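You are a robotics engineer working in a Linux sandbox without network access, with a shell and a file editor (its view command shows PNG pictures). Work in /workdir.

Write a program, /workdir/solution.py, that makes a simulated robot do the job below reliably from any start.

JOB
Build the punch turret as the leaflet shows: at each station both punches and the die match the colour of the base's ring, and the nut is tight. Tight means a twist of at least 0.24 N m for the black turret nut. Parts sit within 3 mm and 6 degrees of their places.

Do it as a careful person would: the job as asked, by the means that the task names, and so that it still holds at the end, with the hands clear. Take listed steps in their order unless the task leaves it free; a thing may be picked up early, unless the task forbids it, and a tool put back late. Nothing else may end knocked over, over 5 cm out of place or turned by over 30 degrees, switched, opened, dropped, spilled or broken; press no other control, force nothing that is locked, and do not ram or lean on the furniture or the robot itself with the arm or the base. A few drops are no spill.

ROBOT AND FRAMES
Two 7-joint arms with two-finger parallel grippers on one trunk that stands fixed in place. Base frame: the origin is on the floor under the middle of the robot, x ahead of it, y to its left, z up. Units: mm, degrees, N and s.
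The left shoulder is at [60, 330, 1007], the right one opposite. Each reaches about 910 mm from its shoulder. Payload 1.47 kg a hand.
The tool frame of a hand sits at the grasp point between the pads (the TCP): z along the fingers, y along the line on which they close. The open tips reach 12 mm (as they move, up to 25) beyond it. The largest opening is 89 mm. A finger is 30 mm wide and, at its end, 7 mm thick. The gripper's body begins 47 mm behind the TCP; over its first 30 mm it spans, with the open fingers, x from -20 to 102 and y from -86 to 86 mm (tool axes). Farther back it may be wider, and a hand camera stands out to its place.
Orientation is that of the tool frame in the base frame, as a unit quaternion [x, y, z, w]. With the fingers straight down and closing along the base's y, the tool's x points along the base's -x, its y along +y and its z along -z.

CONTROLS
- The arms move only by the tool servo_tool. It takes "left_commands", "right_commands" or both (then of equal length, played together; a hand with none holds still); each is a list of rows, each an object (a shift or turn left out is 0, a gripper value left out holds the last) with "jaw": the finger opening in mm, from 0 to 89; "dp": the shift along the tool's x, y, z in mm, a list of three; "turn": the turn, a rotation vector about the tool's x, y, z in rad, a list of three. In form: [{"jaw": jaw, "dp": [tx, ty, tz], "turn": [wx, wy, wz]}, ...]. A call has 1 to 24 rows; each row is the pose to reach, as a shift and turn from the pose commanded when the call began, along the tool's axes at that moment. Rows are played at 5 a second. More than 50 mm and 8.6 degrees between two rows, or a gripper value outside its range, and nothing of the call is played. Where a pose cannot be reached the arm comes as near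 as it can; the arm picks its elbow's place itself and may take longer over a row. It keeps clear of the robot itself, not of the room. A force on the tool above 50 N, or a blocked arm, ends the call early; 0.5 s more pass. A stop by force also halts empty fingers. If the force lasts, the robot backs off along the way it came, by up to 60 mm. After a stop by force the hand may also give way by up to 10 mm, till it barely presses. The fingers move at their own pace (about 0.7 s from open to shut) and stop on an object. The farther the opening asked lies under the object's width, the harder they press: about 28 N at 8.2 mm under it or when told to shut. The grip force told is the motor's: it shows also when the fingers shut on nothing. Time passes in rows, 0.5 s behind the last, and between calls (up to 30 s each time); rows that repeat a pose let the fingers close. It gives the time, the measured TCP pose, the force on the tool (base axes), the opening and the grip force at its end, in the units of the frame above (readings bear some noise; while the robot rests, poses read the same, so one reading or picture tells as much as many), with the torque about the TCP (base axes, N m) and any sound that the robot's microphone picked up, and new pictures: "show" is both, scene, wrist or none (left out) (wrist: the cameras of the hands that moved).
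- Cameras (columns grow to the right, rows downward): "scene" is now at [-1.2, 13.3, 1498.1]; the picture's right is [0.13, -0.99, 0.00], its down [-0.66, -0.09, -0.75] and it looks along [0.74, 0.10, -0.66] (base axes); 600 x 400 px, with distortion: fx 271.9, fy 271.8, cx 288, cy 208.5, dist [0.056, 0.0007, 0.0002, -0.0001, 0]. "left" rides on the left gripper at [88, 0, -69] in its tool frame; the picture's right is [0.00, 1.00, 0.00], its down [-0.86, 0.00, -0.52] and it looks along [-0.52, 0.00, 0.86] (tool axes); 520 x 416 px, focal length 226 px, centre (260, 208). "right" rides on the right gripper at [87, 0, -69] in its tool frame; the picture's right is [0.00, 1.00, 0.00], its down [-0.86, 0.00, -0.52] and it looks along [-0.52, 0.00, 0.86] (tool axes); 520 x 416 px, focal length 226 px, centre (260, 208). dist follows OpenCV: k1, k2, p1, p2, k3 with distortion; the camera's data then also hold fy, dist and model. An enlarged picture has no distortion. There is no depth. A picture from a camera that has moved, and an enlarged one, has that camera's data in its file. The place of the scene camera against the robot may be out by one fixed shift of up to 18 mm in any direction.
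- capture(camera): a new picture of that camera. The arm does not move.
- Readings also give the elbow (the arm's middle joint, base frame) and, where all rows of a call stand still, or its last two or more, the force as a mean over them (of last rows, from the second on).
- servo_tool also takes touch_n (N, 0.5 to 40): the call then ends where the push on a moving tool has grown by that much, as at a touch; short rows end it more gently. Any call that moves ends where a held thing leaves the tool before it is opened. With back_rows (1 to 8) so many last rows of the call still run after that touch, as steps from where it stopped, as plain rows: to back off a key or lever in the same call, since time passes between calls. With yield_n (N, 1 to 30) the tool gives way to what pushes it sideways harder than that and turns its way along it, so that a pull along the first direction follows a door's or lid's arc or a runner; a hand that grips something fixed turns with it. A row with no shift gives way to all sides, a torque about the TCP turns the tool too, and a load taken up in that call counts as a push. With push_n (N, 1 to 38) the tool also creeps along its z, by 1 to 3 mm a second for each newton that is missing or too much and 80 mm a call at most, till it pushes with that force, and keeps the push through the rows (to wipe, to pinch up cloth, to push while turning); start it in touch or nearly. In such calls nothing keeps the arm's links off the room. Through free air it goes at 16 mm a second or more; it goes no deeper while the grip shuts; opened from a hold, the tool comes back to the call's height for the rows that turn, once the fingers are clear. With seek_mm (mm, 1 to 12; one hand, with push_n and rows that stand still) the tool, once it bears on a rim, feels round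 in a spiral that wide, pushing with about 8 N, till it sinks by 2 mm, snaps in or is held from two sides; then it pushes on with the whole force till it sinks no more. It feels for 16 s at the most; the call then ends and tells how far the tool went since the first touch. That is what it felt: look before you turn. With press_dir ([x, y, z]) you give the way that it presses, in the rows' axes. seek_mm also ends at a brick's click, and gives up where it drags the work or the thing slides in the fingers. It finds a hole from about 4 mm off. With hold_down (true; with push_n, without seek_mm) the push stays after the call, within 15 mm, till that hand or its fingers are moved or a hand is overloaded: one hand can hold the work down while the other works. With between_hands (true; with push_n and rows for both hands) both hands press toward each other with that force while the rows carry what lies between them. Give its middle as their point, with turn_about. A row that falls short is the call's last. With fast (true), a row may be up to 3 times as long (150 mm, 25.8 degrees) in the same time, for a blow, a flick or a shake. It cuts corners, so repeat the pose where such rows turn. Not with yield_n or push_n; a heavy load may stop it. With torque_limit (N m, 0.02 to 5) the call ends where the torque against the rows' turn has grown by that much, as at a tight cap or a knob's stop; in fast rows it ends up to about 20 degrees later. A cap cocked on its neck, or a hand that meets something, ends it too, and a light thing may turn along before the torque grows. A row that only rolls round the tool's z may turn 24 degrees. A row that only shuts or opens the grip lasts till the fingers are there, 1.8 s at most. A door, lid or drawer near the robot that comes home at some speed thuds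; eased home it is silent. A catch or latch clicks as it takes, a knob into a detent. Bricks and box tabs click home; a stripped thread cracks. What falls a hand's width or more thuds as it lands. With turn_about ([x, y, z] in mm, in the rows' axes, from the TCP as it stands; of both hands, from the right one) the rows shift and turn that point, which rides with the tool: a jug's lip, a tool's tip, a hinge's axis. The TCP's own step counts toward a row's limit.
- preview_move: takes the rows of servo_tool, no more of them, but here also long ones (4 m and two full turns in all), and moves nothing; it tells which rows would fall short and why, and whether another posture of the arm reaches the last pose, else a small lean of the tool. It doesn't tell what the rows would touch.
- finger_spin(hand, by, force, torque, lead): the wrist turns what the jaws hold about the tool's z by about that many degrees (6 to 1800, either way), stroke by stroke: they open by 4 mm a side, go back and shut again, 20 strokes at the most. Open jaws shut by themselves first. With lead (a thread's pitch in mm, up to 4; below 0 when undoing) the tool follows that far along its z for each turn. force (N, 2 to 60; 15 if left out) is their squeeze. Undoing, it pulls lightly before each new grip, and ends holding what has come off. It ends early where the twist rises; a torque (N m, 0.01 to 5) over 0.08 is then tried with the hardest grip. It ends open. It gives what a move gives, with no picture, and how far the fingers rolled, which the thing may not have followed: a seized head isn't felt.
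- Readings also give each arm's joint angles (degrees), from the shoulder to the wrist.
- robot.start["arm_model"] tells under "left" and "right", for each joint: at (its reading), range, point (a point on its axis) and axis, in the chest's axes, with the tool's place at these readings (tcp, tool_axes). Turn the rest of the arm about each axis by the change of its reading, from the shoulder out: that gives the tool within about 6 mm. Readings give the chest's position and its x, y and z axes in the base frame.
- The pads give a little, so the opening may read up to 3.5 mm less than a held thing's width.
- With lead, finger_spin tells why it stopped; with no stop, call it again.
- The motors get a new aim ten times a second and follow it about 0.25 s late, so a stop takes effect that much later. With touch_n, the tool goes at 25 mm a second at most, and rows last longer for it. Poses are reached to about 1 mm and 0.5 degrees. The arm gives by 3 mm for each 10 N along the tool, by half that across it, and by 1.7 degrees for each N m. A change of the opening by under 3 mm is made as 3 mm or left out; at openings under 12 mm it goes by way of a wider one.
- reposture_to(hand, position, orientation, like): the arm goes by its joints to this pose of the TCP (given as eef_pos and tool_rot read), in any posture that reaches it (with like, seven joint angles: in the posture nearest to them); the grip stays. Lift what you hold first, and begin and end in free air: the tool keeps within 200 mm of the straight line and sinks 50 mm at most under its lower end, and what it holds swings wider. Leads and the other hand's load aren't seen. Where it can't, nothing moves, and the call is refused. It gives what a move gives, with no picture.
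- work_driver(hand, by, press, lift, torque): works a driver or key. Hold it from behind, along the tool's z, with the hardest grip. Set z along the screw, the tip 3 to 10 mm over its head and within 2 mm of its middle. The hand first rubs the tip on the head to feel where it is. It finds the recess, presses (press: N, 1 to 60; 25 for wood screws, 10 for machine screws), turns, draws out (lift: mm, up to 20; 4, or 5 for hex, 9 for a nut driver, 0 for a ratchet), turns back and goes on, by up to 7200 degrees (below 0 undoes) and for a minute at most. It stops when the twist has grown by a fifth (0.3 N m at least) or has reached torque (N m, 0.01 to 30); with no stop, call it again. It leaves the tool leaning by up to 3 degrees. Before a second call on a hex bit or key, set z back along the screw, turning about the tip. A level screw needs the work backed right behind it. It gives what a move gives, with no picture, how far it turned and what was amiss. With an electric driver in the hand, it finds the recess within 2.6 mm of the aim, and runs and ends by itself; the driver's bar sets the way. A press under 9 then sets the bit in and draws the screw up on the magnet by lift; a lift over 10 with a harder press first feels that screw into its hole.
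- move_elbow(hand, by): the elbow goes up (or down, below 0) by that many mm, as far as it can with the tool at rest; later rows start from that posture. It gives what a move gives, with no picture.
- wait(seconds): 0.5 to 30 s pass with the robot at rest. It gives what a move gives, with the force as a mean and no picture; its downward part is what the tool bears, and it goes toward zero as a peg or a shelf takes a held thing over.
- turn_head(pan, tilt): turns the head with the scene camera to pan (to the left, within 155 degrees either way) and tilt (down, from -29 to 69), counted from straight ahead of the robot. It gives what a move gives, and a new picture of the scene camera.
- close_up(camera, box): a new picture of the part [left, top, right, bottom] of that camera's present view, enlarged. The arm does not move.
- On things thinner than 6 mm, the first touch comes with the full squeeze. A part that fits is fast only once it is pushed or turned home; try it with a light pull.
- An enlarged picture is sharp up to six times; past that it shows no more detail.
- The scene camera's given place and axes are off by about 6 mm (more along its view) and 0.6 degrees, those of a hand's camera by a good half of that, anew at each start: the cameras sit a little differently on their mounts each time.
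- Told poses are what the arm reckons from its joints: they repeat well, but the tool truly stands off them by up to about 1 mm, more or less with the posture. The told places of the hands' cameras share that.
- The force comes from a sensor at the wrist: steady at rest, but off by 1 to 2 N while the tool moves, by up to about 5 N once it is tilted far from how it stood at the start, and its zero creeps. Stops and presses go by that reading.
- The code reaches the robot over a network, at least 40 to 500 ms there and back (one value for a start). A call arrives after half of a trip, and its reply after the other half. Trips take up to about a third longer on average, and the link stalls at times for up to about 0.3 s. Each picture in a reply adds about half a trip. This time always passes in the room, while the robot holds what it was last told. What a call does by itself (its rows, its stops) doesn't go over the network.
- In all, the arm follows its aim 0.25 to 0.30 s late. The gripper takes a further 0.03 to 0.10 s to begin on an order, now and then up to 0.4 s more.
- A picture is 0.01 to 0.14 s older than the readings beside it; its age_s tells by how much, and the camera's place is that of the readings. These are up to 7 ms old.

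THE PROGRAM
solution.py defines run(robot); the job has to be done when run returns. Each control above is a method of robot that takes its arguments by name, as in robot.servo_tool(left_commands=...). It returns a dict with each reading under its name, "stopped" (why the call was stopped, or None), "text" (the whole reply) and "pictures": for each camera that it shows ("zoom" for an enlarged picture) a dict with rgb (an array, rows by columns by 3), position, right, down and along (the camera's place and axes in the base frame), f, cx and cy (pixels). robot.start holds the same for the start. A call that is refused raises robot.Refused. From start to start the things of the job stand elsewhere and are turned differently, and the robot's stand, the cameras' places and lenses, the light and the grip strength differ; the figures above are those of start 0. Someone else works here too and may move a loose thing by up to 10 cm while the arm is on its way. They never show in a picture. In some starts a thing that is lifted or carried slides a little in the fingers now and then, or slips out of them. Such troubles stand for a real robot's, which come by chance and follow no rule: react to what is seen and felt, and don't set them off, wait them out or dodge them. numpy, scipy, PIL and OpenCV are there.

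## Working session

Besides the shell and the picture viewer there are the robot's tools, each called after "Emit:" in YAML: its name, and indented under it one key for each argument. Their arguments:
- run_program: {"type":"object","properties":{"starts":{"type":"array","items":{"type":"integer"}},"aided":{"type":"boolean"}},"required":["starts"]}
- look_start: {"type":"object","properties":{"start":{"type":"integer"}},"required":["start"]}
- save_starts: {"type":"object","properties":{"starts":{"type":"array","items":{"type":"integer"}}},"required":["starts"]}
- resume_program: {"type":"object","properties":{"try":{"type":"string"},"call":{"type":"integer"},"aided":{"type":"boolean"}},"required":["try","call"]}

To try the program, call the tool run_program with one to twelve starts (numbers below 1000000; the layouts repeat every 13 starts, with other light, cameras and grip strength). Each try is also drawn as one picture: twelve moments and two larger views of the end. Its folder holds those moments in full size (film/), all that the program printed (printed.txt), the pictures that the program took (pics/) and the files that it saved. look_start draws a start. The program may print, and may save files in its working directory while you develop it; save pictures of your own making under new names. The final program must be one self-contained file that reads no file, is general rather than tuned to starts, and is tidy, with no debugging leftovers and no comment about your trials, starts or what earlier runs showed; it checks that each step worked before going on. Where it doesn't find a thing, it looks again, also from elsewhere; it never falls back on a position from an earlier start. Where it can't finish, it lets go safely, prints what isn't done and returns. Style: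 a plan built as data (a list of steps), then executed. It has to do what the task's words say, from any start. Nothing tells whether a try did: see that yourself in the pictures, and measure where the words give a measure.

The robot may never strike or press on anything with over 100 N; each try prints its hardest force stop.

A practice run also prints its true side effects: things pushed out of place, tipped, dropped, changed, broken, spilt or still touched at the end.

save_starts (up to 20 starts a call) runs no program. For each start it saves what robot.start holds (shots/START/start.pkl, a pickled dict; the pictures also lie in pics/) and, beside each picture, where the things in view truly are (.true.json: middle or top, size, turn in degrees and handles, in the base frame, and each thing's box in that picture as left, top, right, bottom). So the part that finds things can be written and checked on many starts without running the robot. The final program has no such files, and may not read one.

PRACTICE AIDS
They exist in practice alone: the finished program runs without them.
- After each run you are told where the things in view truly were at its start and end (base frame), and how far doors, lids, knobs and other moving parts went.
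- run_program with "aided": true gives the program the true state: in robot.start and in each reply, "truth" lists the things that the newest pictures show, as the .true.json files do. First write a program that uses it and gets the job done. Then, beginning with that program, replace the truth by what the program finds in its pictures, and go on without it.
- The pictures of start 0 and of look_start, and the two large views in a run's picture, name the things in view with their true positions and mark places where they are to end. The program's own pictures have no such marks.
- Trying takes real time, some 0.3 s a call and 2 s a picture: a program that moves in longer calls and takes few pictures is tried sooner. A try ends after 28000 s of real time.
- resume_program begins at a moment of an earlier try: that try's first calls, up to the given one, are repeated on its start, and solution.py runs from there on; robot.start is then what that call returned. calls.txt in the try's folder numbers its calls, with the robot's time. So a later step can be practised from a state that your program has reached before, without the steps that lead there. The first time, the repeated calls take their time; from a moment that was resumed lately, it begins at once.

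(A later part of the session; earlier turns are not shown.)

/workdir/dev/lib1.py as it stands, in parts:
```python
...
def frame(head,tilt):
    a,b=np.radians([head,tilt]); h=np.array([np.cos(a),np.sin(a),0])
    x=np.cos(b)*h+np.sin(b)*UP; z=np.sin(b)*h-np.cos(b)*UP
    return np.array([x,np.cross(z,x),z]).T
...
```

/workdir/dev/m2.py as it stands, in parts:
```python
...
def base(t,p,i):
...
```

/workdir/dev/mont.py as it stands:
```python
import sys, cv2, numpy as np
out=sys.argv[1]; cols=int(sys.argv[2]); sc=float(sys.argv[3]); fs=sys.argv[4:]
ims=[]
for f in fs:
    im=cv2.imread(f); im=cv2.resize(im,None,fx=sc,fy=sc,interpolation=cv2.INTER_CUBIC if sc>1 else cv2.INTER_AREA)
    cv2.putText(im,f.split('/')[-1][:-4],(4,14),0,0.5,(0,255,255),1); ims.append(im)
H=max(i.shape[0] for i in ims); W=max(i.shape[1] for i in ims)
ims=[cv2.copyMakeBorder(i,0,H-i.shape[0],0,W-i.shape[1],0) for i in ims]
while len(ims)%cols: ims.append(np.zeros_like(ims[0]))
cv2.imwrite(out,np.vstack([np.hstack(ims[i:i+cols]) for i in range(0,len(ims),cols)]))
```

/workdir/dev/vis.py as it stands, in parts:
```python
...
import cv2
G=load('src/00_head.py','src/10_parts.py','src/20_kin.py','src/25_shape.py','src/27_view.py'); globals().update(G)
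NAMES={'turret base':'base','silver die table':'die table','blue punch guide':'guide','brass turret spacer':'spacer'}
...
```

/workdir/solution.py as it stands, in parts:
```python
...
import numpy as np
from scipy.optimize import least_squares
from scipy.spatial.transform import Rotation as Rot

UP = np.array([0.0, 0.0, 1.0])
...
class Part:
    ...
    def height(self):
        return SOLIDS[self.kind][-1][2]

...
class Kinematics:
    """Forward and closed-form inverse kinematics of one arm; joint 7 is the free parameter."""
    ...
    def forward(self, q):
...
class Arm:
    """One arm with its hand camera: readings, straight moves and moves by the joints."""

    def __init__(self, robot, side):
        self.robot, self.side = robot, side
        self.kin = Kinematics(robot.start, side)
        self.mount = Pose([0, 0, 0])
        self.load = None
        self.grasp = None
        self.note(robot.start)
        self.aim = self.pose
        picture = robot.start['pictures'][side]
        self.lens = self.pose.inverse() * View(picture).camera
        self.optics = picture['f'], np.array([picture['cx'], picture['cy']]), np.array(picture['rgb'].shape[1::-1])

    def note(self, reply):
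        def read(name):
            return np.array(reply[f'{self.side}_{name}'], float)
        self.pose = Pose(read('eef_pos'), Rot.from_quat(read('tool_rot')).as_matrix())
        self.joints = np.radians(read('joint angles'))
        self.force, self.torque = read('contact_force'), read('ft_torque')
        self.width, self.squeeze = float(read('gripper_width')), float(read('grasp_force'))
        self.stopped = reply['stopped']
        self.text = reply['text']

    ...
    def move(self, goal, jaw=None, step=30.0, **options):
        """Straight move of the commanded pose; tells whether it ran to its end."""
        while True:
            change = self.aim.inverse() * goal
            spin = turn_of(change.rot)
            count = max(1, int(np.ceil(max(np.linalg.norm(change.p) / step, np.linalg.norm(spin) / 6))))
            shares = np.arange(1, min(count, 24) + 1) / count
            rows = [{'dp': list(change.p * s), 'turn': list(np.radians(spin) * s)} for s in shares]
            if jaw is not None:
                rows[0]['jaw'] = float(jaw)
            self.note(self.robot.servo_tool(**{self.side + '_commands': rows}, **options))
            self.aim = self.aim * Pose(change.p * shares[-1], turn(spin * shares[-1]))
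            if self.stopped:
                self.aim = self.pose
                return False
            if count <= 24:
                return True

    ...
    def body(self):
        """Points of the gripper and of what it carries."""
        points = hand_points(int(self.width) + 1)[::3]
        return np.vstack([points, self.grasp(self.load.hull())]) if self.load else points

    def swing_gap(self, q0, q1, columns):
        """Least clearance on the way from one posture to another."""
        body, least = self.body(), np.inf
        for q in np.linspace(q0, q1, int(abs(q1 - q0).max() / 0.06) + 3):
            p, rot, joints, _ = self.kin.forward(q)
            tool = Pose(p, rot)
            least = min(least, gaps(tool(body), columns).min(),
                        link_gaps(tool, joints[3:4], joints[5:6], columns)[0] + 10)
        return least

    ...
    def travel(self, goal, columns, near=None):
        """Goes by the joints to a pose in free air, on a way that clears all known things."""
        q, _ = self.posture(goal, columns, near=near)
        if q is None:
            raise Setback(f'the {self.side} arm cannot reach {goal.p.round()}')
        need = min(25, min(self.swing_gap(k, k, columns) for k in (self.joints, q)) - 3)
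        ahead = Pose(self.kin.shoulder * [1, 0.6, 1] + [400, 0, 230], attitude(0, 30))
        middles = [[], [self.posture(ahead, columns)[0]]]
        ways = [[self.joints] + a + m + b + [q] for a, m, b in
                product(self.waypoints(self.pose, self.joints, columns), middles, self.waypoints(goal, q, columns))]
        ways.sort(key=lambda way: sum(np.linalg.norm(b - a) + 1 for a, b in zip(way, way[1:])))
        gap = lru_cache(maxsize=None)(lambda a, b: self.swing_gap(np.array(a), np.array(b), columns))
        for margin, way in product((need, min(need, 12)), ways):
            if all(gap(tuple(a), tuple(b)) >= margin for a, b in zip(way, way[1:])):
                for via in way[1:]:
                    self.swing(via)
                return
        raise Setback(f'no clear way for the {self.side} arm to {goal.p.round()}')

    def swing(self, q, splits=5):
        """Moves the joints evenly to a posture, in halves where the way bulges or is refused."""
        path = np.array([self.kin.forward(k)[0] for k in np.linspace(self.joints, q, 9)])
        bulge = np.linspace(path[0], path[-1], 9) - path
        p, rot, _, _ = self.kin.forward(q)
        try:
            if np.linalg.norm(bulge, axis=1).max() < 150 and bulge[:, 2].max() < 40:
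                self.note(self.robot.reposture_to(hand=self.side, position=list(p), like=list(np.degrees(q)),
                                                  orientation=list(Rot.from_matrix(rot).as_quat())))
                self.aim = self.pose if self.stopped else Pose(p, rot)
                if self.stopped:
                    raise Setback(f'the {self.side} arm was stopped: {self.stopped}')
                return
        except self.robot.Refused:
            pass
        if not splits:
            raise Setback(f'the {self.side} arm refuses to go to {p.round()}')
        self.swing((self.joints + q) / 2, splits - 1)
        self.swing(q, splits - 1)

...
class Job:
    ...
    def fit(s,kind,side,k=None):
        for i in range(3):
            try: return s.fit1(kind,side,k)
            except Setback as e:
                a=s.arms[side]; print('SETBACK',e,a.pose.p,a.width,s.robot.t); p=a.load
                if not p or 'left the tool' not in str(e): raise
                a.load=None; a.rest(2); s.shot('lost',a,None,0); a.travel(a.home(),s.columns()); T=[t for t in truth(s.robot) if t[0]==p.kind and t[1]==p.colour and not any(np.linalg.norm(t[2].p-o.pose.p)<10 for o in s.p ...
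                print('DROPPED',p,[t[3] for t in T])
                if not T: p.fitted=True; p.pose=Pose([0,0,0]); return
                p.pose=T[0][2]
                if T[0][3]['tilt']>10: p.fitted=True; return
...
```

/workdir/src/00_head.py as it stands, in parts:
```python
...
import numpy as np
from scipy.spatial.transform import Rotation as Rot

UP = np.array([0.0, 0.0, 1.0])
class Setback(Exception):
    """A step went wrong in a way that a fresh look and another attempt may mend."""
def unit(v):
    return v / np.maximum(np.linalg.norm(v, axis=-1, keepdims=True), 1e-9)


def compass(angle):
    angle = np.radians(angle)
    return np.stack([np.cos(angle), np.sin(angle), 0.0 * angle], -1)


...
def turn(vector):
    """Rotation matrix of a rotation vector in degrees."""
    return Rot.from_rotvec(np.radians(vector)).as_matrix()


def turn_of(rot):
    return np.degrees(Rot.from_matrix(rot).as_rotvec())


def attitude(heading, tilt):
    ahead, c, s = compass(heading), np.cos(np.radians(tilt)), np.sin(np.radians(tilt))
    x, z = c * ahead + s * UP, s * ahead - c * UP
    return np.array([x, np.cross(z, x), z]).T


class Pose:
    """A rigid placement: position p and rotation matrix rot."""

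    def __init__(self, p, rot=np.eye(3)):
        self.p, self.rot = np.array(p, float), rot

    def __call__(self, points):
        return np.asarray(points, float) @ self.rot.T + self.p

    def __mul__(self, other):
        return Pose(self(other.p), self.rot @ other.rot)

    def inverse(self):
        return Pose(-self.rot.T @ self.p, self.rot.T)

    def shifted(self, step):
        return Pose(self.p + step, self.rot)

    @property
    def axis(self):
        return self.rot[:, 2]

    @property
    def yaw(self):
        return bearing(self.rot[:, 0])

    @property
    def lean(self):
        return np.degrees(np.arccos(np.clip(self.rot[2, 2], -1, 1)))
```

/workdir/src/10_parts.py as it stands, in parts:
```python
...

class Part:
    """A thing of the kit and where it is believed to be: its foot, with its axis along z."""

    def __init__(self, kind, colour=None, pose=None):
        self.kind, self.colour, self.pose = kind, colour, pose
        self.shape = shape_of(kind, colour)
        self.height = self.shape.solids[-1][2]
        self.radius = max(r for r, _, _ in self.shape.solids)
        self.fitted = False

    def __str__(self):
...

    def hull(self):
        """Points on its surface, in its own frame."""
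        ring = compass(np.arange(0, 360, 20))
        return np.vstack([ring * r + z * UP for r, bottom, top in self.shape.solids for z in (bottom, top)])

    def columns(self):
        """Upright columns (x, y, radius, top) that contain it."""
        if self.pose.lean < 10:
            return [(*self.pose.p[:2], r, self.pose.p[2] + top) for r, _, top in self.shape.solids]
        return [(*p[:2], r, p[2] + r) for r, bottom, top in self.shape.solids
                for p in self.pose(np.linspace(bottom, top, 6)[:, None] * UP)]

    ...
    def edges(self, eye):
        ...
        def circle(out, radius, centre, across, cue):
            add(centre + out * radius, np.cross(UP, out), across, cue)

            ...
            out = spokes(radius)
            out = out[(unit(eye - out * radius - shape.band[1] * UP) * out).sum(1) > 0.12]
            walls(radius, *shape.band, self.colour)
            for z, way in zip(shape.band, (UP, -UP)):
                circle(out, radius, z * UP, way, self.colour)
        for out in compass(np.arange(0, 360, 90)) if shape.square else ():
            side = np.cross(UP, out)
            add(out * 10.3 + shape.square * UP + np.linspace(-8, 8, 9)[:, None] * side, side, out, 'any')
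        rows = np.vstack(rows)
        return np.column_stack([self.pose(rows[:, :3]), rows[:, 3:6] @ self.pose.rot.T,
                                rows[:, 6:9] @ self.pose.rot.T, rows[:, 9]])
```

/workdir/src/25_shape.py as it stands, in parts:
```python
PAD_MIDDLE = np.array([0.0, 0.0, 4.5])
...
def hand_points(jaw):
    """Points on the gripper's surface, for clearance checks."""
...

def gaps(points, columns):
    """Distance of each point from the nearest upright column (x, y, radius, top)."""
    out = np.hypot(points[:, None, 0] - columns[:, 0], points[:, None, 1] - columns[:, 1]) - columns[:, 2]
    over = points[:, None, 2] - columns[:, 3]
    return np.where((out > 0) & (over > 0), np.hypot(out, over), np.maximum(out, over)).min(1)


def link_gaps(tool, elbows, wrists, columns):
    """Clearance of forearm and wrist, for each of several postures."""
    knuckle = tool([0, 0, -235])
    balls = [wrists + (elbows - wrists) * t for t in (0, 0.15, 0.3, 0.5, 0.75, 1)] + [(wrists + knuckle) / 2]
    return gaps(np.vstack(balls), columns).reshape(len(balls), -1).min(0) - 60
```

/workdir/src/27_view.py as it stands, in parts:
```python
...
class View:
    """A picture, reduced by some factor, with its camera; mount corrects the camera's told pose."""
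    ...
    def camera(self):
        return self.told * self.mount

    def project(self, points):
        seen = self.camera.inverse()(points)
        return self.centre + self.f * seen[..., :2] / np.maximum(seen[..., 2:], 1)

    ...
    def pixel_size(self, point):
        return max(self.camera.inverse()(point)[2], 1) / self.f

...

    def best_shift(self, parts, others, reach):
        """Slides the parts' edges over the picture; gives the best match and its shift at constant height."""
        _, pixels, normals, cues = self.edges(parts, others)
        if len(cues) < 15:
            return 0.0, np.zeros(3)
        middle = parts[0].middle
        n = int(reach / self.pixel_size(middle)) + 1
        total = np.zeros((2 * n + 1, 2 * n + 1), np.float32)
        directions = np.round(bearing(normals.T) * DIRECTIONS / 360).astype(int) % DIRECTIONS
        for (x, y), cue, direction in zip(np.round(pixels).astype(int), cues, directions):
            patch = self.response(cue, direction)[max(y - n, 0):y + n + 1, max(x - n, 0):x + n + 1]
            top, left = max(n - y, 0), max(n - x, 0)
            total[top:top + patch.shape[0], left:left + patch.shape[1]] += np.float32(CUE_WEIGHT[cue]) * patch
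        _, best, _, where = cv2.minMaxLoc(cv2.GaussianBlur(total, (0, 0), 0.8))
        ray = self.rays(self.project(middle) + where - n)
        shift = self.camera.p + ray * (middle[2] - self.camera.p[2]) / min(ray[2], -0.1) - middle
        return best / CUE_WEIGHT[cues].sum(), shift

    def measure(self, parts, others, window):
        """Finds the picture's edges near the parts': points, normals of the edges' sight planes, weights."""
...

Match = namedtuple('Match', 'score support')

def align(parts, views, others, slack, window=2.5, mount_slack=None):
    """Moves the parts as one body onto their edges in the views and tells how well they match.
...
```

```bash
cd /workdir && python3 - <<'E'
s=open('src/00_head.py').read()
s=s.replace("from scipy.spatial.transform import Rotation as Rot\n","from scipy.optimize import least_squares\nfrom scipy.spatial.transform import Rotation as Rot\n")
s=s.replace('''def compass(angle):''','''def length(v):
    return float(np.linalg.norm(v))


def compass(angle):''')
s=s.replace('''    @property
    def axis(self):''','''    def spun(self, angle):
        return Pose(self.p, self.rot @ turn(UP * angle))

    @property
    def axis(self):''')
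open('src/00_head.py','w').write(s)

s=open('src/10_parts.py').read()
head='''BENCH_HEIGHT, BENCH_EDGE = 890.0, 400.0
STATIONS = compass(45 + 90 * np.arange(4)) * 47.0
TIP_RADIUS = {'red': 5.0, 'green': 3.0}
PLATES = ('base', 'die table', 'guide')
REVERSIBLE = ('spacer', 'nut')

# solids: stacked cylinders (radius, bottom, top), measured from the foot; outline: the cue that tells it
# from its background; circles and holes: (radius, height, cue inside or outside), round its axis or round
# each station; band: bottom and top of the coloured band on its wall; square: height of the square hole.
Shape = namedtuple('Shape', 'solids outline circles holes band square', defaults=(None, (), (), None, None))


@lru_cache(maxsize=None)
def shape_of(kind, colour):
    tip = TIP_RADIUS.get(colour, 0)
    return {
        'base': Shape([(76, 0, 30), (18, 30, 79), (12.8, 79, 201), (5, 201, 216)],
                      holes=[(20.5, 30, '+ring'), (14.4, 30, '-ring')]),
        'lower punch': Shape([(12.4, 0, 8), (9.5, 8, 72), (tip, 72, 90)], 'any', band=(34, 54)),
        'die table': Shape([(67.7, 0, 27), (17.7, 27, 49)], 'any', holes=[(15.9, 27, '+any')], square=49),
        'die': Shape([(14.8, 0, 22)], band=(8.3, 13.3), circles=[
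            (13.65, 22, f'+{colour}'), (9, 22, f'-{colour}'), (14.3, 0, '+any'), (tip + 0.5, 0, '+dark')]),
        'spacer': Shape([(18, 0, 42)], 'any', [(r, z, cue) for z in (0, 42)
                                               for r, cue in ((17.9, '+brass'), (13.3, '-brass'))]),
        'guide': Shape([(67.5, 0, 22), (17.6, 22, 36)], 'blue', [(17.6, 36, '+any')], [(10.4, 22, '+any')], square=36),
        'nut': Shape([(17.1, 0, 16)], 'dark', [(5.1, 0, '+any'), (5.1, 16, '+any')]),
        'upper punch': Shape([(tip, 0, 16), (9.5, 16, 85), (12.1, 85, 95)], 'dark', [(9.05, 95, f'+{colour}')],
                             band=(43, 60)),
        'board': Shape([(80, 0, 10)]),
        'rack plate': Shape([(50, 0, 8)]),
        'lower block': Shape([(20, 0, 17)]),
        'upper block': Shape([(22, 0, 50)]),
        'leaflet': Shape([(50, 0, 280)]),
    }[kind]


# The pads' lowest corner is `low` over the part's foot, and the part's axis is `ahead` of the pads' middle.
Grip = namedtuple('Grip', 'tilt low ahead width')

# stock: height of the foot over the bench as the part is laid out, and what holds it there; plate and seat:
# the plate that takes it and the height of its foot over that plate's; fall: how far it may sink into its
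# seat by itself; grips: the usual one first, then those for a part that lies or stands in a tight place.
Handling = namedtuple('Handling', 'stock holder plate seat fall grips')
HANDLING = {
    'base': Handling(0, None, None, 0, 0, [Grip(60, 83, 5, 20), Grip(45, 83, 5, 20)]),
    'lower punch': Handling(8, 'lower block', 'base', 14, 0,
                            [Grip(60, 36.5, 10, 19), Grip(60, 33, 17, 19), Grip(25, 52, 0, 19)]),
    'die table': Handling(10, 'board', 'base', 79, 0, [Grip(45, 29.5, 4, 36), Grip(25, 29.5, 0, 36)]),
    'die': Handling(8, 'rack plate', 'die table', 12, 11,
                    [Grip(60, 8, 10, 29.5), Grip(60, 8, 13, 29.5), Grip(25, 8, 0, 29.5), Grip(60, 16.5, 10, 29.5)]),
    'spacer': Handling(10, 'board', 'die table', 49, 0,
                       [Grip(45, 15, 3, 36), Grip(60, 10, 10, 36), Grip(25, 15, 0, 36)]),
    'guide': Handling(10, 'board', 'die table', 91, 0, [Grip(45, 24, 4, 35), Grip(25, 24, 0, 35)]),
    'nut': Handling(10, 'board', 'guide', 45, 0, [Grip(45, 2.5, 4, 34), Grip(60, 2.5, 10.5, 34), Grip(25, 2.5, 0, 34)]),
    'upper punch': Handling(8, 'upper block', 'guide', -62, 52,
                            [Grip(60, 83.5, 10, 24.5), Grip(50, 83.5, 5, 24.5), Grip(60, 43, 17, 19)]),
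}
KIT = ([(kind, None) for kind in PLATES + REVERSIBLE]
       + [(kind, colour) for kind in ('lower punch', 'die', 'upper punch') for colour in 2 * list(TIP_RADIUS)])


'''
body=s[s.index('class Part:'):]
body=body.replace("        self.fitted = False\n","        self.fitted = self.lost = False\n")
body=body.replace('''    def hull(self):
        """Points on its surface, in its own frame."""
        ring = compass(np.arange(0, 360, 20))
''','''    def reversed(self, pose):
        """The pose that fills the same room with the part's ends exchanged."""
        return pose * Pose(UP * self.height, turn([180, 0, 0]))

    def attitudes(self, tumbled):
        """The poses in which it can rest on the origin."""
        poses = [Pose([0, 0, 0]).spun(yaw) for yaw in (range(-40, 50, 10) if self.kind in PLATES else [0])]
        if tumbled and self.kind not in PLATES:
            if self.kind in ('die', 'upper punch'):
                poses.append(self.reversed(poses[0]))
            for way in range(0, 180 if self.kind in REVERSIBLE else 360, 10 if self.height > 50 else 20):
                poses.append(Pose(UP * self.radius - compass(way) * self.height / 2, turn(UP * way) @ turn([0, 90, 0])))
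        return poses

    def hull(self):
        """Points on its surface and axis, in its own frame."""
        ring = np.vstack([compass(np.arange(0, 360, 15)), np.zeros(3)])
''')
body=body.replace("        rows = np.vstack(rows)\n","        rows = np.vstack(rows or [np.zeros((0, 10))])\n")
open('src/10_parts.py','w').write(head+body)

s=open('src/25_shape.py').read()
s=s[:s.index('def gaps(')]+'''def hold_of(grip):
    """The tool's pose in the frame of the part that it grips."""
    rot, tilt = attitude(0, grip.tilt), np.radians(grip.tilt)
    return Pose([-grip.ahead, 0, grip.low + 20 * np.cos(tilt) + 15 * np.sin(tilt)] - rot @ PAD_MIDDLE, rot)


def rear_of(tool):
    """The level direction in which the hand backs away."""
    return -unit((tool.axis + 0.01 * tool.rot[:, 0]) * [1, 1, 0])


def offsets(points, columns):
    """How far each point is outside and over each upright column (x, y, radius, top) that comes near."""
    middle = points[:, :2].mean(0)
    span = np.hypot(*(points[:, :2] - middle).T).max()
    near = (np.hypot(*(columns[:, :2] - middle).T) - columns[:, 2] < span + 110)
    x, y, radius, top = columns[near & (columns[:, 3] > points[:, 2].min() - 110)].T
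    return np.hypot(points[:, :1] - x, points[:, 1:2] - y) - radius, points[:, 2:] - top


def gaps(points, columns):
    """Distance of each point from the nearest column."""
    out, over = offsets(points, columns)
    return np.where((out > 0) & (over > 0), np.hypot(out, over), np.maximum(out, over)).min(1, initial=110)


def rise_to_clear(points, columns, margin):
    """How far the points must rise to be level with the top of every column within a margin of them."""
    out, over = offsets(points, columns)
    return -over[out < margin].min(initial=110)


'''+s[s.index('def link_gaps('):]
open('src/25_shape.py','w').write(s)

s=open('src/27_view.py').read()
s=s.replace('''    def best_shift(self, parts, others, reach):
        """Slides the parts' edges over the picture; gives the best match and its shift at constant height."""''','''    def best_shift(self, parts, others, reach, taken=()):
        """Slides the parts' edges over the picture, avoiding the places of the parts that are taken.

        Gives the best match and its shift at constant height.
        """''')
s=s.replace('''        _, best, _, where = cv2.minMaxLoc''','''        for part in taken:
            where = self.project(part.middle) - self.project(middle) + n
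            cv2.circle(total, np.int32(where).tolist(), int(1.4 * part.radius / self.pixel_size(middle)), 0, -1)
        _, best, _, where = cv2.minMaxLoc''')
s=s[:s.index("Match = namedtuple")]+'''def align(parts, views, others, slack, window):
    """Moves the parts as one body onto their edges in the views; gives the share of their edges that it found.

    slack is the expected error of their pose: three shifts and three turns.
    """
    pivot = parts[0].middle
    stiffness = (np.array(slack) * np.repeat([1, np.pi / 180], 3)) ** -2.0
    total = np.zeros(6)
    for reach in (window, window, *np.geomspace(window, 0.9, 5)[1:], 0.9):
        normal, pull = np.diag(stiffness), -stiffness * total
        hits = visible = 0.0
        for view in views:
            points, planes, weights, found = view.measure(parts, others, reach)
            miss = (planes * (points - view.camera.p)).sum(1)
            grain = max(0.3, 0.5 * view.pixel_size(pivot))
            rows = np.hstack([planes, np.cross(points - pivot, planes)])
            trust = found * weights / (1 + (miss / max(grain, reach / 2)) ** 2) ** 2 / grain ** 2 / 4
            normal += rows.T @ (rows * trust[:, None])
            pull -= rows.T @ (trust * miss)
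            hits += weights[found & (abs(miss) < 2 * grain)].sum()
            visible += weights.sum()
        step = np.linalg.solve(normal, pull)
        total += step
        change = Pose(pivot + step[:3], turn(np.degrees(step[3:]))) * Pose(-pivot)
        for part in parts:
            part.pose = change * part.pose
    return hits / max(visible, 40)


def solve_mount(sightings, base, mount_slack, base_slack):
    """Fits a camera's mount and the base's pose to pairs of a view and the base's apparent pose in it.

    Gives both, and the largest misfit of a station that is left.
    """
    centres = STATIONS + UP * shape_of('base', None).solids[0][2]
    seen = [view.camera.inverse()(pose(centres)) for view, pose in sightings]
    slack = np.concatenate([mount_slack, base_slack])

    def unpack(x):
        return Pose(x[:3], turn(x[3:6])), base.shifted(x[6:9]).spun(x[9])

    def misfit(x):
        mount, pose = unpack(x)
        expected = np.vstack([(view.told * mount).inverse()(pose(centres)) for view, _ in sightings])
        return np.cross(unit(np.vstack(seen)), expected).ravel()

    best = least_squares(lambda x: np.concatenate([misfit(x) / 0.35, x / slack]), np.zeros(10), x_scale=slack).x
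    return *unpack(best), abs(misfit(best)).max()
'''
open('src/27_view.py','w').write(s)
E
cat > src/30_arm.py <<'E'
class Arm:
    """One arm with its hand camera: readings, straight moves and moves by the joints."""

    def __init__(self, robot, side):
        self.robot, self.side = robot, side
        self.kin = Kinematics(robot.start, side)
        self.mount = Pose([0, 0, 0])
        self.load = self.grasp = self.load_width = None
        self.note(robot.start)
        self.aim = self.pose
        whole = View(robot.start['pictures'][side], self.mount)
        self.lens, self.optics = self.pose.inverse() * whole.camera, (whole.f, whole.centre, whole.size)

    def note(self, reply):
        """Takes over the readings of a reply, and notices when the load has gone."""
        def read(name):
            return np.array(reply[f'{self.side}_{name}'], float)
        self.pose = Pose(read('eef_pos'), Rot.from_quat(read('tool_rot')).as_matrix())
        self.joints = np.radians(read('joint angles'))
        self.force, self.width = read('contact_force'), float(read('gripper_width'))
        self.stopped = reply['stopped'] or ''
        if self.stopped:
            self.aim = self.pose
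        if self.load:
            part = self.load
            part.pose = self.pose * self.grasp
            if self.width < self.load_width - 7 or 'left the tool' in self.stopped:
                self.load, part.lost = None, True
                raise Setback(f'the {part} slipped out of the {self.side} hand')

    def rest(self, seconds=0.5):
        self.note(self.robot.wait(seconds=seconds))

    def servo(self, rows, **options):
        self.note(self.robot.servo_tool(**{self.side + '_commands': rows}, **options))

    def move(self, goal, step=30.0, **options):
        """Straight move of the commanded pose; tells whether it ran to its end."""
        while True:
            change = self.aim.inverse() * goal
            spin = turn_of(change.rot)
            count = max(1, int(np.ceil(max(length(change.p) / step, length(spin) / 6))))
            shares = np.arange(1, min(count, 24) + 1) / count
            self.aim = self.aim * Pose(change.p * shares[-1], turn(spin * shares[-1]))
            self.servo([{'dp': list(change.p * s), 'turn': list(np.radians(spin) * s)} for s in shares], **options)
            if self.stopped or count <= 24:
                return not self.stopped

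    def shift(self, step, **options):
        return self.move(self.aim.shifted(step), **options)

    def set_jaw(self, jaw):
        if abs(jaw - self.width) > 2:
            self.servo([{'jaw': float(jaw)}])

    def settle(self, goal, point=PAD_MIDDLE, within=0.4):
        """Gently brings a point of the tool to where the goal has it; gives the distance that is left."""
        for _ in range(5):
            miss, twist = goal(point) - self.pose(point), turn_of(goal.rot @ self.pose.rot.T)
            if length(miss * [1, 1, 0.5]) < within and length(twist) < 0.5:
                break
            gain = 1.0 if length(miss) > 2 else 0.6
            rot = turn(twist * gain * (length(twist) > 0.35)) @ self.aim.rot
            if not self.move(Pose(self.aim(point) + gain * miss - rot @ point, rot), touch_n=7):
                break
        return length(goal(point) - self.pose(point))

    def postures(self, tool, columns):
        """The usable postures for a pose and their costs: elbow high, joints and reach to spare."""
        q, elbow, wrist, spare = self.kin.postures(tool.p, tool.rot)
        if not len(q):
            return q, np.zeros(0)
        to_limit = np.minimum(q - self.kin.low, self.kin.high - q).min(1)
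        room = link_gaps(tool, elbow, wrist, columns)
        cost = (np.clip(1260 - elbow[:, 2], 0, None) / 60 + 0.5 * abs(q[:, 2]) + 0.3 * abs(q[:, 4])
                + 8 * np.clip(0.35 - to_limit, 0, 1) + np.clip(35 - spare, 0, None) / 8
                + 4 * np.clip(0.25 - abs(q[:, 5]), 0, 1) + np.clip(45 - room, 0, None) / 8)
        usable = (room > 8) & (elbow[:, 2] > self.kin.shoulder[2] + 70)
        return q[usable], cost[usable]

    def posture(self, tool, columns, near=None):
        """The best posture for a pose and its cost."""
        q, cost = self.postures(tool, columns)
        if not len(q):
            return None, np.inf
        if near is not None:
            cost = cost + 1.5 * np.linalg.norm(q - near, axis=1)
        return q[np.argmin(cost)], cost.min()

    def body(self):
        """Points of the gripper and of what it carries."""
        points = hand_points(int(self.width) + 1)[::3]
        return np.vstack([points, self.grasp(self.load.hull())]) if self.load else points

    def swing_gap(self, q0, q1, columns):
        """Least clearance on the way from one posture to another."""
        body, least = self.body(), np.inf
        for q in np.linspace(q0, q1, int(abs(q1 - q0).max() / 0.04) + 2):
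            p, rot, joints, _ = self.kin.forward(q)
            tool = Pose(p, rot)
            least = min(least, gaps(tool(body), columns).min(),
                        link_gaps(tool, joints[3:4], joints[5:6], columns)[0] + 10)
        return least

    def home(self):
        side = np.sign(self.kin.shoulder[1])
        return Pose(self.kin.shoulder + [360, 150 * side, 190], attitude(15 * side, 25))

    def follow(self, poses, last, columns):
        """The smoothest chain of postures through some poses that ends in a given one, or None."""
        chains, costs = self.joints[None, None], np.zeros(1)
        for q, cost in (*(self.postures(pose, columns) for pose in poses), (last[None], 0)):
            if not len(q):
                return None
            totals = costs[:, None] + 4 * ((chains[:, -1, None] - q) ** 2).sum(2)
            chains, costs = np.concatenate([chains[totals.argmin(0)], q[:, None]], 1), totals.min(0) + 0.3 * cost
        return list(chains[0]) if abs(np.diff(chains[0], axis=0)).max() < 1.6 else None

    def low_ways(self, goal, q, columns):
        """Ways that keep a load close to the bench: level at first, and rising only near the goal."""
        twist, body = turn_of(goal.rot @ self.pose.rot.T), self.body()
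        for rise, back, detour in sorted(product((0, 25, 60, 120), (0, 50, 110), (0, 60)), key=lambda o: o[0] + sum(o)):
            first, high = self.pose.shifted(UP * rise), goal.shifted(rear_of(goal) * back)
            last = high.shifted(UP * min(0, first.p[2] - high.p[2]))
            count = int(max(length(last.p - first.p) / 130, length(twist) / 40, 2 if detour else 0)) + 1
            poses = [first] if rise else []
            for s in np.arange(1, count + 1) / count:
                poses.append(Pose(first.p + (last.p - first.p) * s - [detour * (s < 1), 0, 0],
                                  turn(twist * s) @ first.rot))
            if back and high.p[2] > last.p[2] + 10:
                poses.append(high)
            poses = [pose for pose in poses if length(pose.p - goal.p) > 10]
            if all(pose.p[0] > BENCH_EDGE + 30 and gaps(pose(body), columns).min() > 8 for pose in poses):
                yield self.follow(poses, q, columns)

    def high_ways(self, goal, q, columns):
        """Ways by postures above and behind the two ends, the shortest first."""
        def vias(tool, near):
            back = unit((self.kin.shoulder - tool.p) * [1, 1, 0])
            found = [self.posture(tool.shifted(rise * UP + retreat * back), columns, near)[0]
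                     for rise, retreat in ((50, 20), (110, 50), (170, 100))]
            return [[]] + [[via] for via in found if via is not None]
        ahead = Pose(self.kin.shoulder * [1, 0.6, 1] + [400, 0, 230], attitude(0, 30))
        middles = [[], [self.posture(ahead, columns)[0]]]
        ways = [[self.joints, *a, *m, *b, q] for a, m, b in product(vias(self.pose, self.joints), middles, vias(goal, q))]
        return sorted(ways, key=lambda way: sum(length(b - a) + 1 for a, b in zip(way, way[1:])))

    def travel(self, goal, columns, near=None):
        """Goes by the joints to a pose in free air, on a way that clears all known things."""
        q, _ = self.posture(goal, columns, near)
        if q is None:
            raise Setback(f'the {self.side} arm cannot reach {goal.p.round()}')
        gap = lru_cache(maxsize=None)(lambda a, b: self.swing_gap(np.array(a), np.array(b), columns))
        at_ends = min(gap(tuple(k), tuple(k)) for k in (self.joints, q)) - 3
        choices = [(self.low_ways, 10)] * bool(self.load) + [(self.high_ways, 25), (self.high_ways, 10)]
        for ways, margin in choices:
            for way in filter(None, ways(goal, q, columns)):
                if all(gap(tuple(a), tuple(b)) >= min(margin, at_ends) for a, b in zip(way, way[1:])):
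                    for via in way[1:]:
                        self.swing(via)
                    return
        raise Setback(f'no clear way for the {self.side} arm to {goal.p.round()}')

    def swing(self, q, splits=5):
        """Moves the joints evenly to a posture, in halves where the way bulges or is refused."""
        path = np.array([self.kin.forward(k)[0] for k in np.linspace(self.joints, q, 9)])
        bulge = np.linspace(path[0], path[-1], 9) - path
        p, rot, _, _ = self.kin.forward(q)
        try:
            if np.linalg.norm(bulge, axis=1).max() < 150 and bulge[:, 2].max() < 40:
                reply = self.robot.reposture_to(hand=self.side, position=list(p), like=list(np.degrees(q)),
                                                orientation=list(Rot.from_matrix(rot).as_quat()))
                self.aim = Pose(p, rot)
                self.note(reply)
                if self.stopped:
                    raise Setback(f'the {self.side} arm was stopped: {self.stopped}')
                return
        except self.robot.Refused:
            pass
        if not splits:
            raise Setback(f'the {self.side} arm refuses to go to {p.round()}')
        self.swing((self.joints + q) / 2, splits - 1)
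        self.swing(q, splits - 1)

    def viewpoint(self, point, heading, tilt, distance):
        """The tool pose from which the camera sees a point just above the fingers."""
        rot = attitude(heading, tilt)
        return Pose(point - rot @ self.lens([0, -0.15 * distance, distance]), rot)

    def look(self, point, radius, grain=0.3):
        """A view of the hand camera, enlarged round a point, whose pixels are no finer than the grain there."""
        seen = (self.pose * self.lens * self.mount).inverse()(point)
        f, middle, size = self.optics
        depth = max(seen[2], 50)
        half = np.clip(f * radius / depth, 35, size[1] / 2) * size / size[1]
        centre = np.clip(middle + f * seen[:2] / depth, half, size - half)
        box = [int(round(v)) for v in (*(centre - half), *(centre + half))]
        picture = self.robot.close_up(camera=self.side, box=box)['pictures']['zoom']
        return View(picture, self.mount, max(1, grain * picture['f'] / depth), self.pose, self.width)
E
cat > dev/off.py <<'E'
# offline helpers
import pickle,json,glob,numpy as np,sys
np.set_printoptions(suppress=True,linewidth=200,precision=2)
def load(*files):
    g={'__name__':'sol'}
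    exec(compile(''.join(open(f).read()+'\n\n' for f in files or sorted(glob.glob('src/*.py'))),'sol','exec'),g); return g
def start(n): return pickle.load(open(f'shots/{n}/start.pkl','rb'))
E
cat > dev/mk.sh <<'E'
python3 - "$@" <<'P'
import glob,sys
open('solution.py','w').write('\n\n'.join(open(f).read() for f in sorted(glob.glob('src/*.py'))+sys.argv[1:]))
P
E
cat > dev/survey.py <<'E'
def run(robot):
    import pickle
    arms=[Arm(robot,s) for s in('left','right')]; cols=np.array([(10400,0,1e4,890),(650,0,300,1110)]); out=[]
    for a in arms: a.travel(a.home(),cols)
    r=robot.capture(camera='scene'); whole=View(r['pictures']['scene'],Pose([0,0,0])); T=r['truth']
    U=whole.project(np.array(list(product((440,900),(-340,450),(890,990))),float)); lo,hi=U.min(0),U.max(0); size=np.array([180,120])
    n=np.ceil((hi-lo-size)/(size-50)).astype(int)+1
    for x in np.linspace(lo[0],hi[0]-size[0],n[0]):
        for y in np.linspace(lo[1],hi[1]-size[1],n[1]):
            out.append(robot.close_up(camera='scene',box=[int(x),int(y),int(x)+180,int(y)+120])['pictures']['zoom'])
    print(lo,hi,n); pickle.dump((r['pictures']['scene'],out,T),open('log.pkl','wb'))
E
sh dev/mk.sh dev/survey.py; python3 -c "import solution"; python3 dev/mont.py dev/a.png 4 0.65 $(for i in 1 2 3 4 5 6 7 8 9 10 11 12; do ls shots/$i/pics/*scene.png; done)
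```

```text
(no output)
```

View /workdir/dev/a.png

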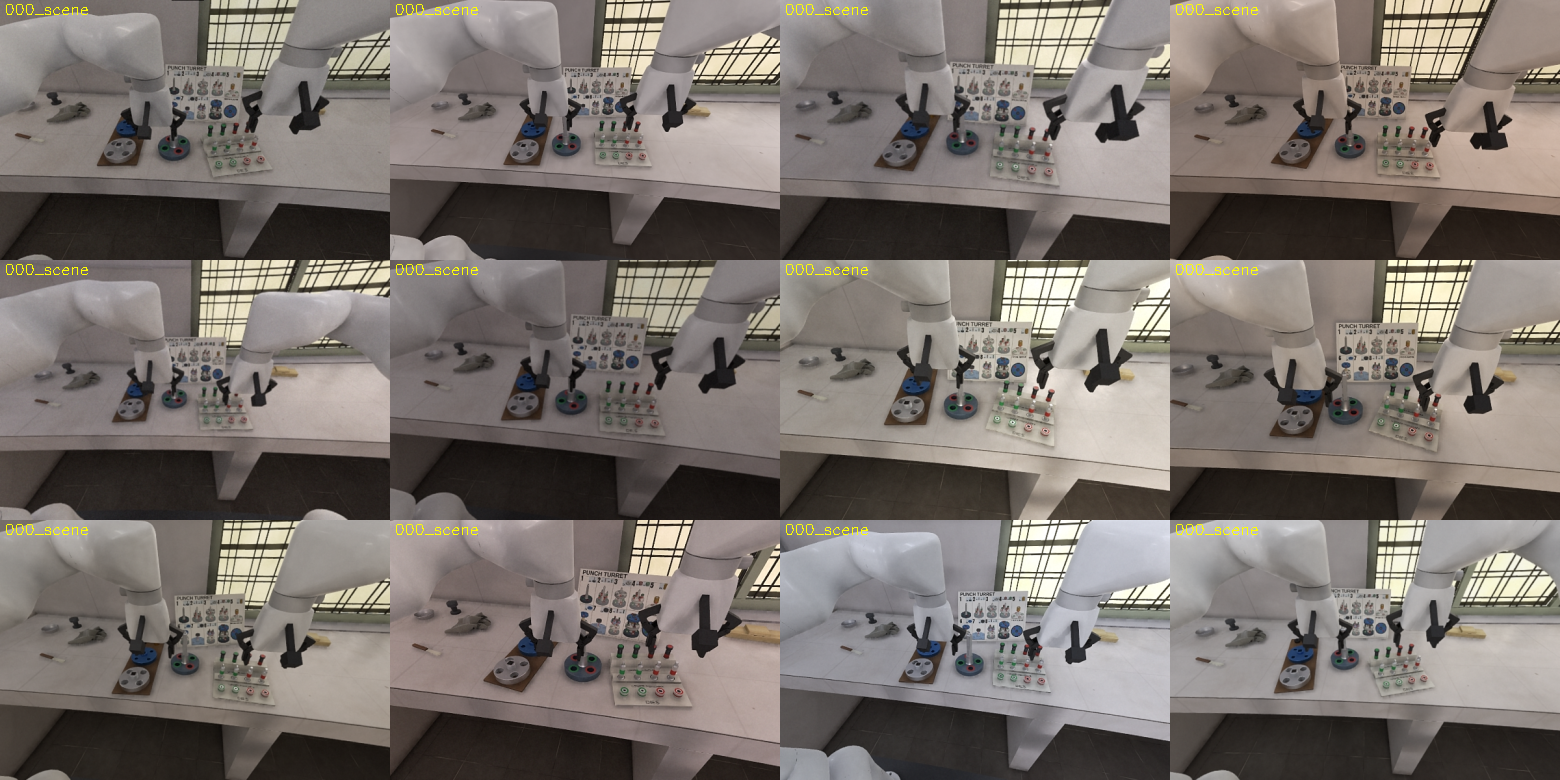

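Emit:
run_program:
  starts: [5,6,7]
  aided: true

```text
start 5: the program ran to its end; ended at 9 s after 5 calls; force stops 0; side effects: none; picture: runs/018_start5/film.png
truly, at the start (base frame, mm): turret base middle [663.0, 91.0, 998.0], turned -99.0 degrees; silver die table middle [563.0, 316.0, 924.0], turned -87.0 degrees; blue punch guide middle [733.0, 324.0, 918.0], turned -87.0 degrees; brass turret spacer middle [870.0, 291.0, 921.0], turned -87.0 degrees; green lower punch middle [561.0, -84.0, 943.0], turned -88.0 degrees; green die middle [486.0, -88.0, 909.0], turned -88.0 degrees; green upper punch middle [646.0, -81.0, 945.0], turned -88.0 degrees; red lower punch middle [566.0, -208.0, 943.0], turned -88.0 degrees; red die middle [491.0, -211.0, 909.0], turned -88.0 degrees; red upper punch middle [651.0, -205.0, 945.0], turned -88.0 degrees; green lower punch middle [563.0, -146.0, 943.0], turned -88.0 degrees; green die middle [489.0, -150.0, 909.0], turned -88.0 degrees; green upper punch middle [648.0, -143.0, 945.0], turned -88.0 degrees; red lower punch middle [569.0, -270.0, 943.0], turned -88.0 degrees; red die middle [494.0, -273.0, 909.0], turned -88.0 degrees; red upper punch middle [653.0, -267.0, 945.0], turned -88.0 degrees
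truly, at the end (base frame, mm): turret base middle [663.0, 91.0, 998.0], turned -99.0 degrees; silver die table middle [563.0, 316.0, 924.0], turned -87.0 degrees; blue punch guide middle [733.0, 324.0, 918.0], turned -87.0 degrees; brass turret spacer middle [870.0, 291.0, 921.0], turned -87.0 degrees; green lower punch middle [561.0, -84.0, 943.0], turned -88.0 degrees; green die middle [486.0, -88.0, 909.0], turned -88.0 degrees; green upper punch middle [646.0, -81.0, 945.0], turned -88.0 degrees; red lower punch middle [566.0, -208.0, 943.0], turned -88.0 degrees; red die middle [491.0, -211.0, 909.0], turned -88.0 degrees; red upper punch middle [651.0, -205.0, 945.0], turned -88.0 degrees; green lower punch middle [563.0, -146.0, 943.0], turned -88.0 degrees; green die middle [489.0, -150.0, 909.0], turned -88.0 degrees; green upper punch middle [648.0, -143.0, 945.0], turned -88.0 degrees; red lower punch middle [569.0, -270.0, 943.0], turned -88.0 degrees; red die middle [494.0, -273.0, 909.0], turned -88.0 degrees; red upper punch middle [653.0, -267.0, 945.0], turned -88.0 degrees
[138.10358861 162.98259725] [408.98643269 265.90515496] [2 1]

start 6: the program ran to its end; ended at 9 s after 9 calls; force stops 0; side effects: none; picture: runs/018_start6/film.png
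truly, at the start (base frame, mm): turret base middle [584.0, 109.0, 998.0], turned -113.0 degrees; silver die table middle [527.0, 321.0, 924.0], turned -81.0 degrees; blue punch guide middle [695.0, 347.0, 918.0], turned -81.0 degrees; brass turret spacer middle [834.0, 329.0, 921.0], turned -81.0 degrees; green lower punch middle [555.0, -62.0, 943.0], turned -88.0 degrees; green die middle [480.0, -65.0, 909.0], turned -88.0 degrees; green upper punch middle [640.0, -59.0, 945.0], turned -88.0 degrees; red lower punch middle [560.0, -186.0, 943.0], turned -88.0 degrees; red die middle [485.0, -189.0, 909.0], turned -88.0 degrees; red upper punch middle [645.0, -183.0, 945.0], turned -88.0 degrees; green lower punch middle [557.0, -124.0, 943.0], turned -88.0 degrees; green die middle [482.0, -127.0, 909.0], turned -88.0 degrees; green upper punch middle [642.0, -121.0, 945.0], turned -88.0 degrees; red lower punch middle [562.0, -248.0, 943.0], turned -88.0 degrees; red die middle [487.0, -251.0, 909.0], turned -88.0 degrees; red upper punch middle [647.0, -244.0, 945.0], turned -88.0 degrees
truly, at the end (base frame, mm): turret base middle [584.0, 109.0, 998.0], turned -113.0 degrees; silver die table middle [527.0, 321.0, 924.0], turned -81.0 degrees; blue punch guide middle [695.0, 347.0, 918.0], turned -81.0 degrees; brass turret spacer middle [834.0, 329.0, 921.0], turned -81.0 degrees; green lower punch middle [555.0, -62.0, 943.0], turned -88.0 degrees; green die middle [480.0, -65.0, 909.0], turned -88.0 degrees; green upper punch middle [640.0, -59.0, 945.0], turned -88.0 degrees; red lower punch middle [560.0, -186.0, 943.0], turned -88.0 degrees; red die middle [485.0, -189.0, 909.0], turned -88.0 degrees; red upper punch middle [645.0, -183.0, 945.0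], turned -88.0 degrees; green lower punch middle [557.0, -124.0, 943.0], turned -88.0 degrees; green die middle [482.0, -127.0, 909.0], turned -88.0 degrees; green upper punch middle [642.0, -121.0, 945.0], turned -88.0 degrees; red lower punch middle [562.0, -248.0, 943.0], turned -88.0 degrees; red die middle [487.0, -251.0, 909.0], turned -88.0 degrees; red upper punch middle [647.0, -244.0, 945.0], turned -88.0 degrees
[144.7366811  143.78831392] [463.68696744 284.97242902] [3 2]

start 7: the program ran to its end; ended at 10 s after 9 calls; force stops 0; side effects: none; picture: runs/018_start7/film.png
truly, at the start (base frame, mm): turret base middle [619.0, 105.0, 998.0], turned -85.0 degrees; silver die table middle [564.0, 327.0, 924.0], turned -84.0 degrees; blue punch guide middle [733.0, 345.0, 918.0], turned -84.0 degrees; brass turret spacer middle [872.0, 320.0, 921.0], turned -84.0 degrees; green lower punch middle [615.0, -73.0, 943.0], turned -103.0 degrees; green die middle [542.0, -55.0, 909.0], turned -103.0 degrees; green upper punch middle [698.0, -92.0, 945.0], turned -103.0 degrees; red lower punch middle [586.0, -193.0, 943.0], turned -103.0 degrees; red die middle [513.0, -176.0, 909.0], turned -103.0 degrees; red upper punch middle [669.0, -213.0, 945.0], turned -103.0 degrees; green lower punch middle [600.0, -133.0, 943.0], turned -103.0 degrees; green die middle [528.0, -115.0, 909.0], turned -103.0 degrees; green upper punch middle [683.0, -153.0, 945.0], turned -103.0 degrees; red lower punch middle [572.0, -253.0, 943.0], turned -103.0 degrees; red die middle [499.0, -236.0, 909.0], turned -103.0 degrees; red upper punch middle [654.0, -273.0, 945.0], turned -103.0 degrees
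truly, at the end (base frame, mm): turret base middle [619.0, 105.0, 998.0], turned -85.0 degrees; silver die table middle [564.0, 327.0, 924.0], turned -84.0 degrees; blue punch guide middle [733.0, 345.0, 918.0], turned -84.0 degrees; brass turret spacer middle [872.0, 320.0, 921.0], turned -84.0 degrees; green lower punch middle [615.0, -73.0, 943.0], turned -103.0 degrees; green die middle [542.0, -55.0, 909.0], turned -103.0 degrees; green upper punch middle [698.0, -92.0, 945.0], turned -103.0 degrees; red lower punch middle [586.0, -193.0, 943.0], turned -103.0 degrees; red die middle [513.0, -176.0, 909.0], turned -103.0 degrees; red upper punch middle [669.0, -213.0, 945.0], turned -103.0 degrees; green lower punch middle [600.0, -133.0, 943.0], turned -103.0 degrees; green die middle [528.0, -115.0, 909.0], turned -103.0 degrees; green upper punch middle [683.0, -153.0, 945.0], turned -103.0 degrees; red lower punch middle [572.0, -253.0, 943.0], turned -103.0 degrees; red die middle [499.0, -236.0, 909.0], turned -103.0 degrees; red upper punch middle [654.0, -273.0, 945.0], turned -103.0 degrees
[125.81346466 147.40661462] [465.67789273 292.1099244 ] [3 2]
```

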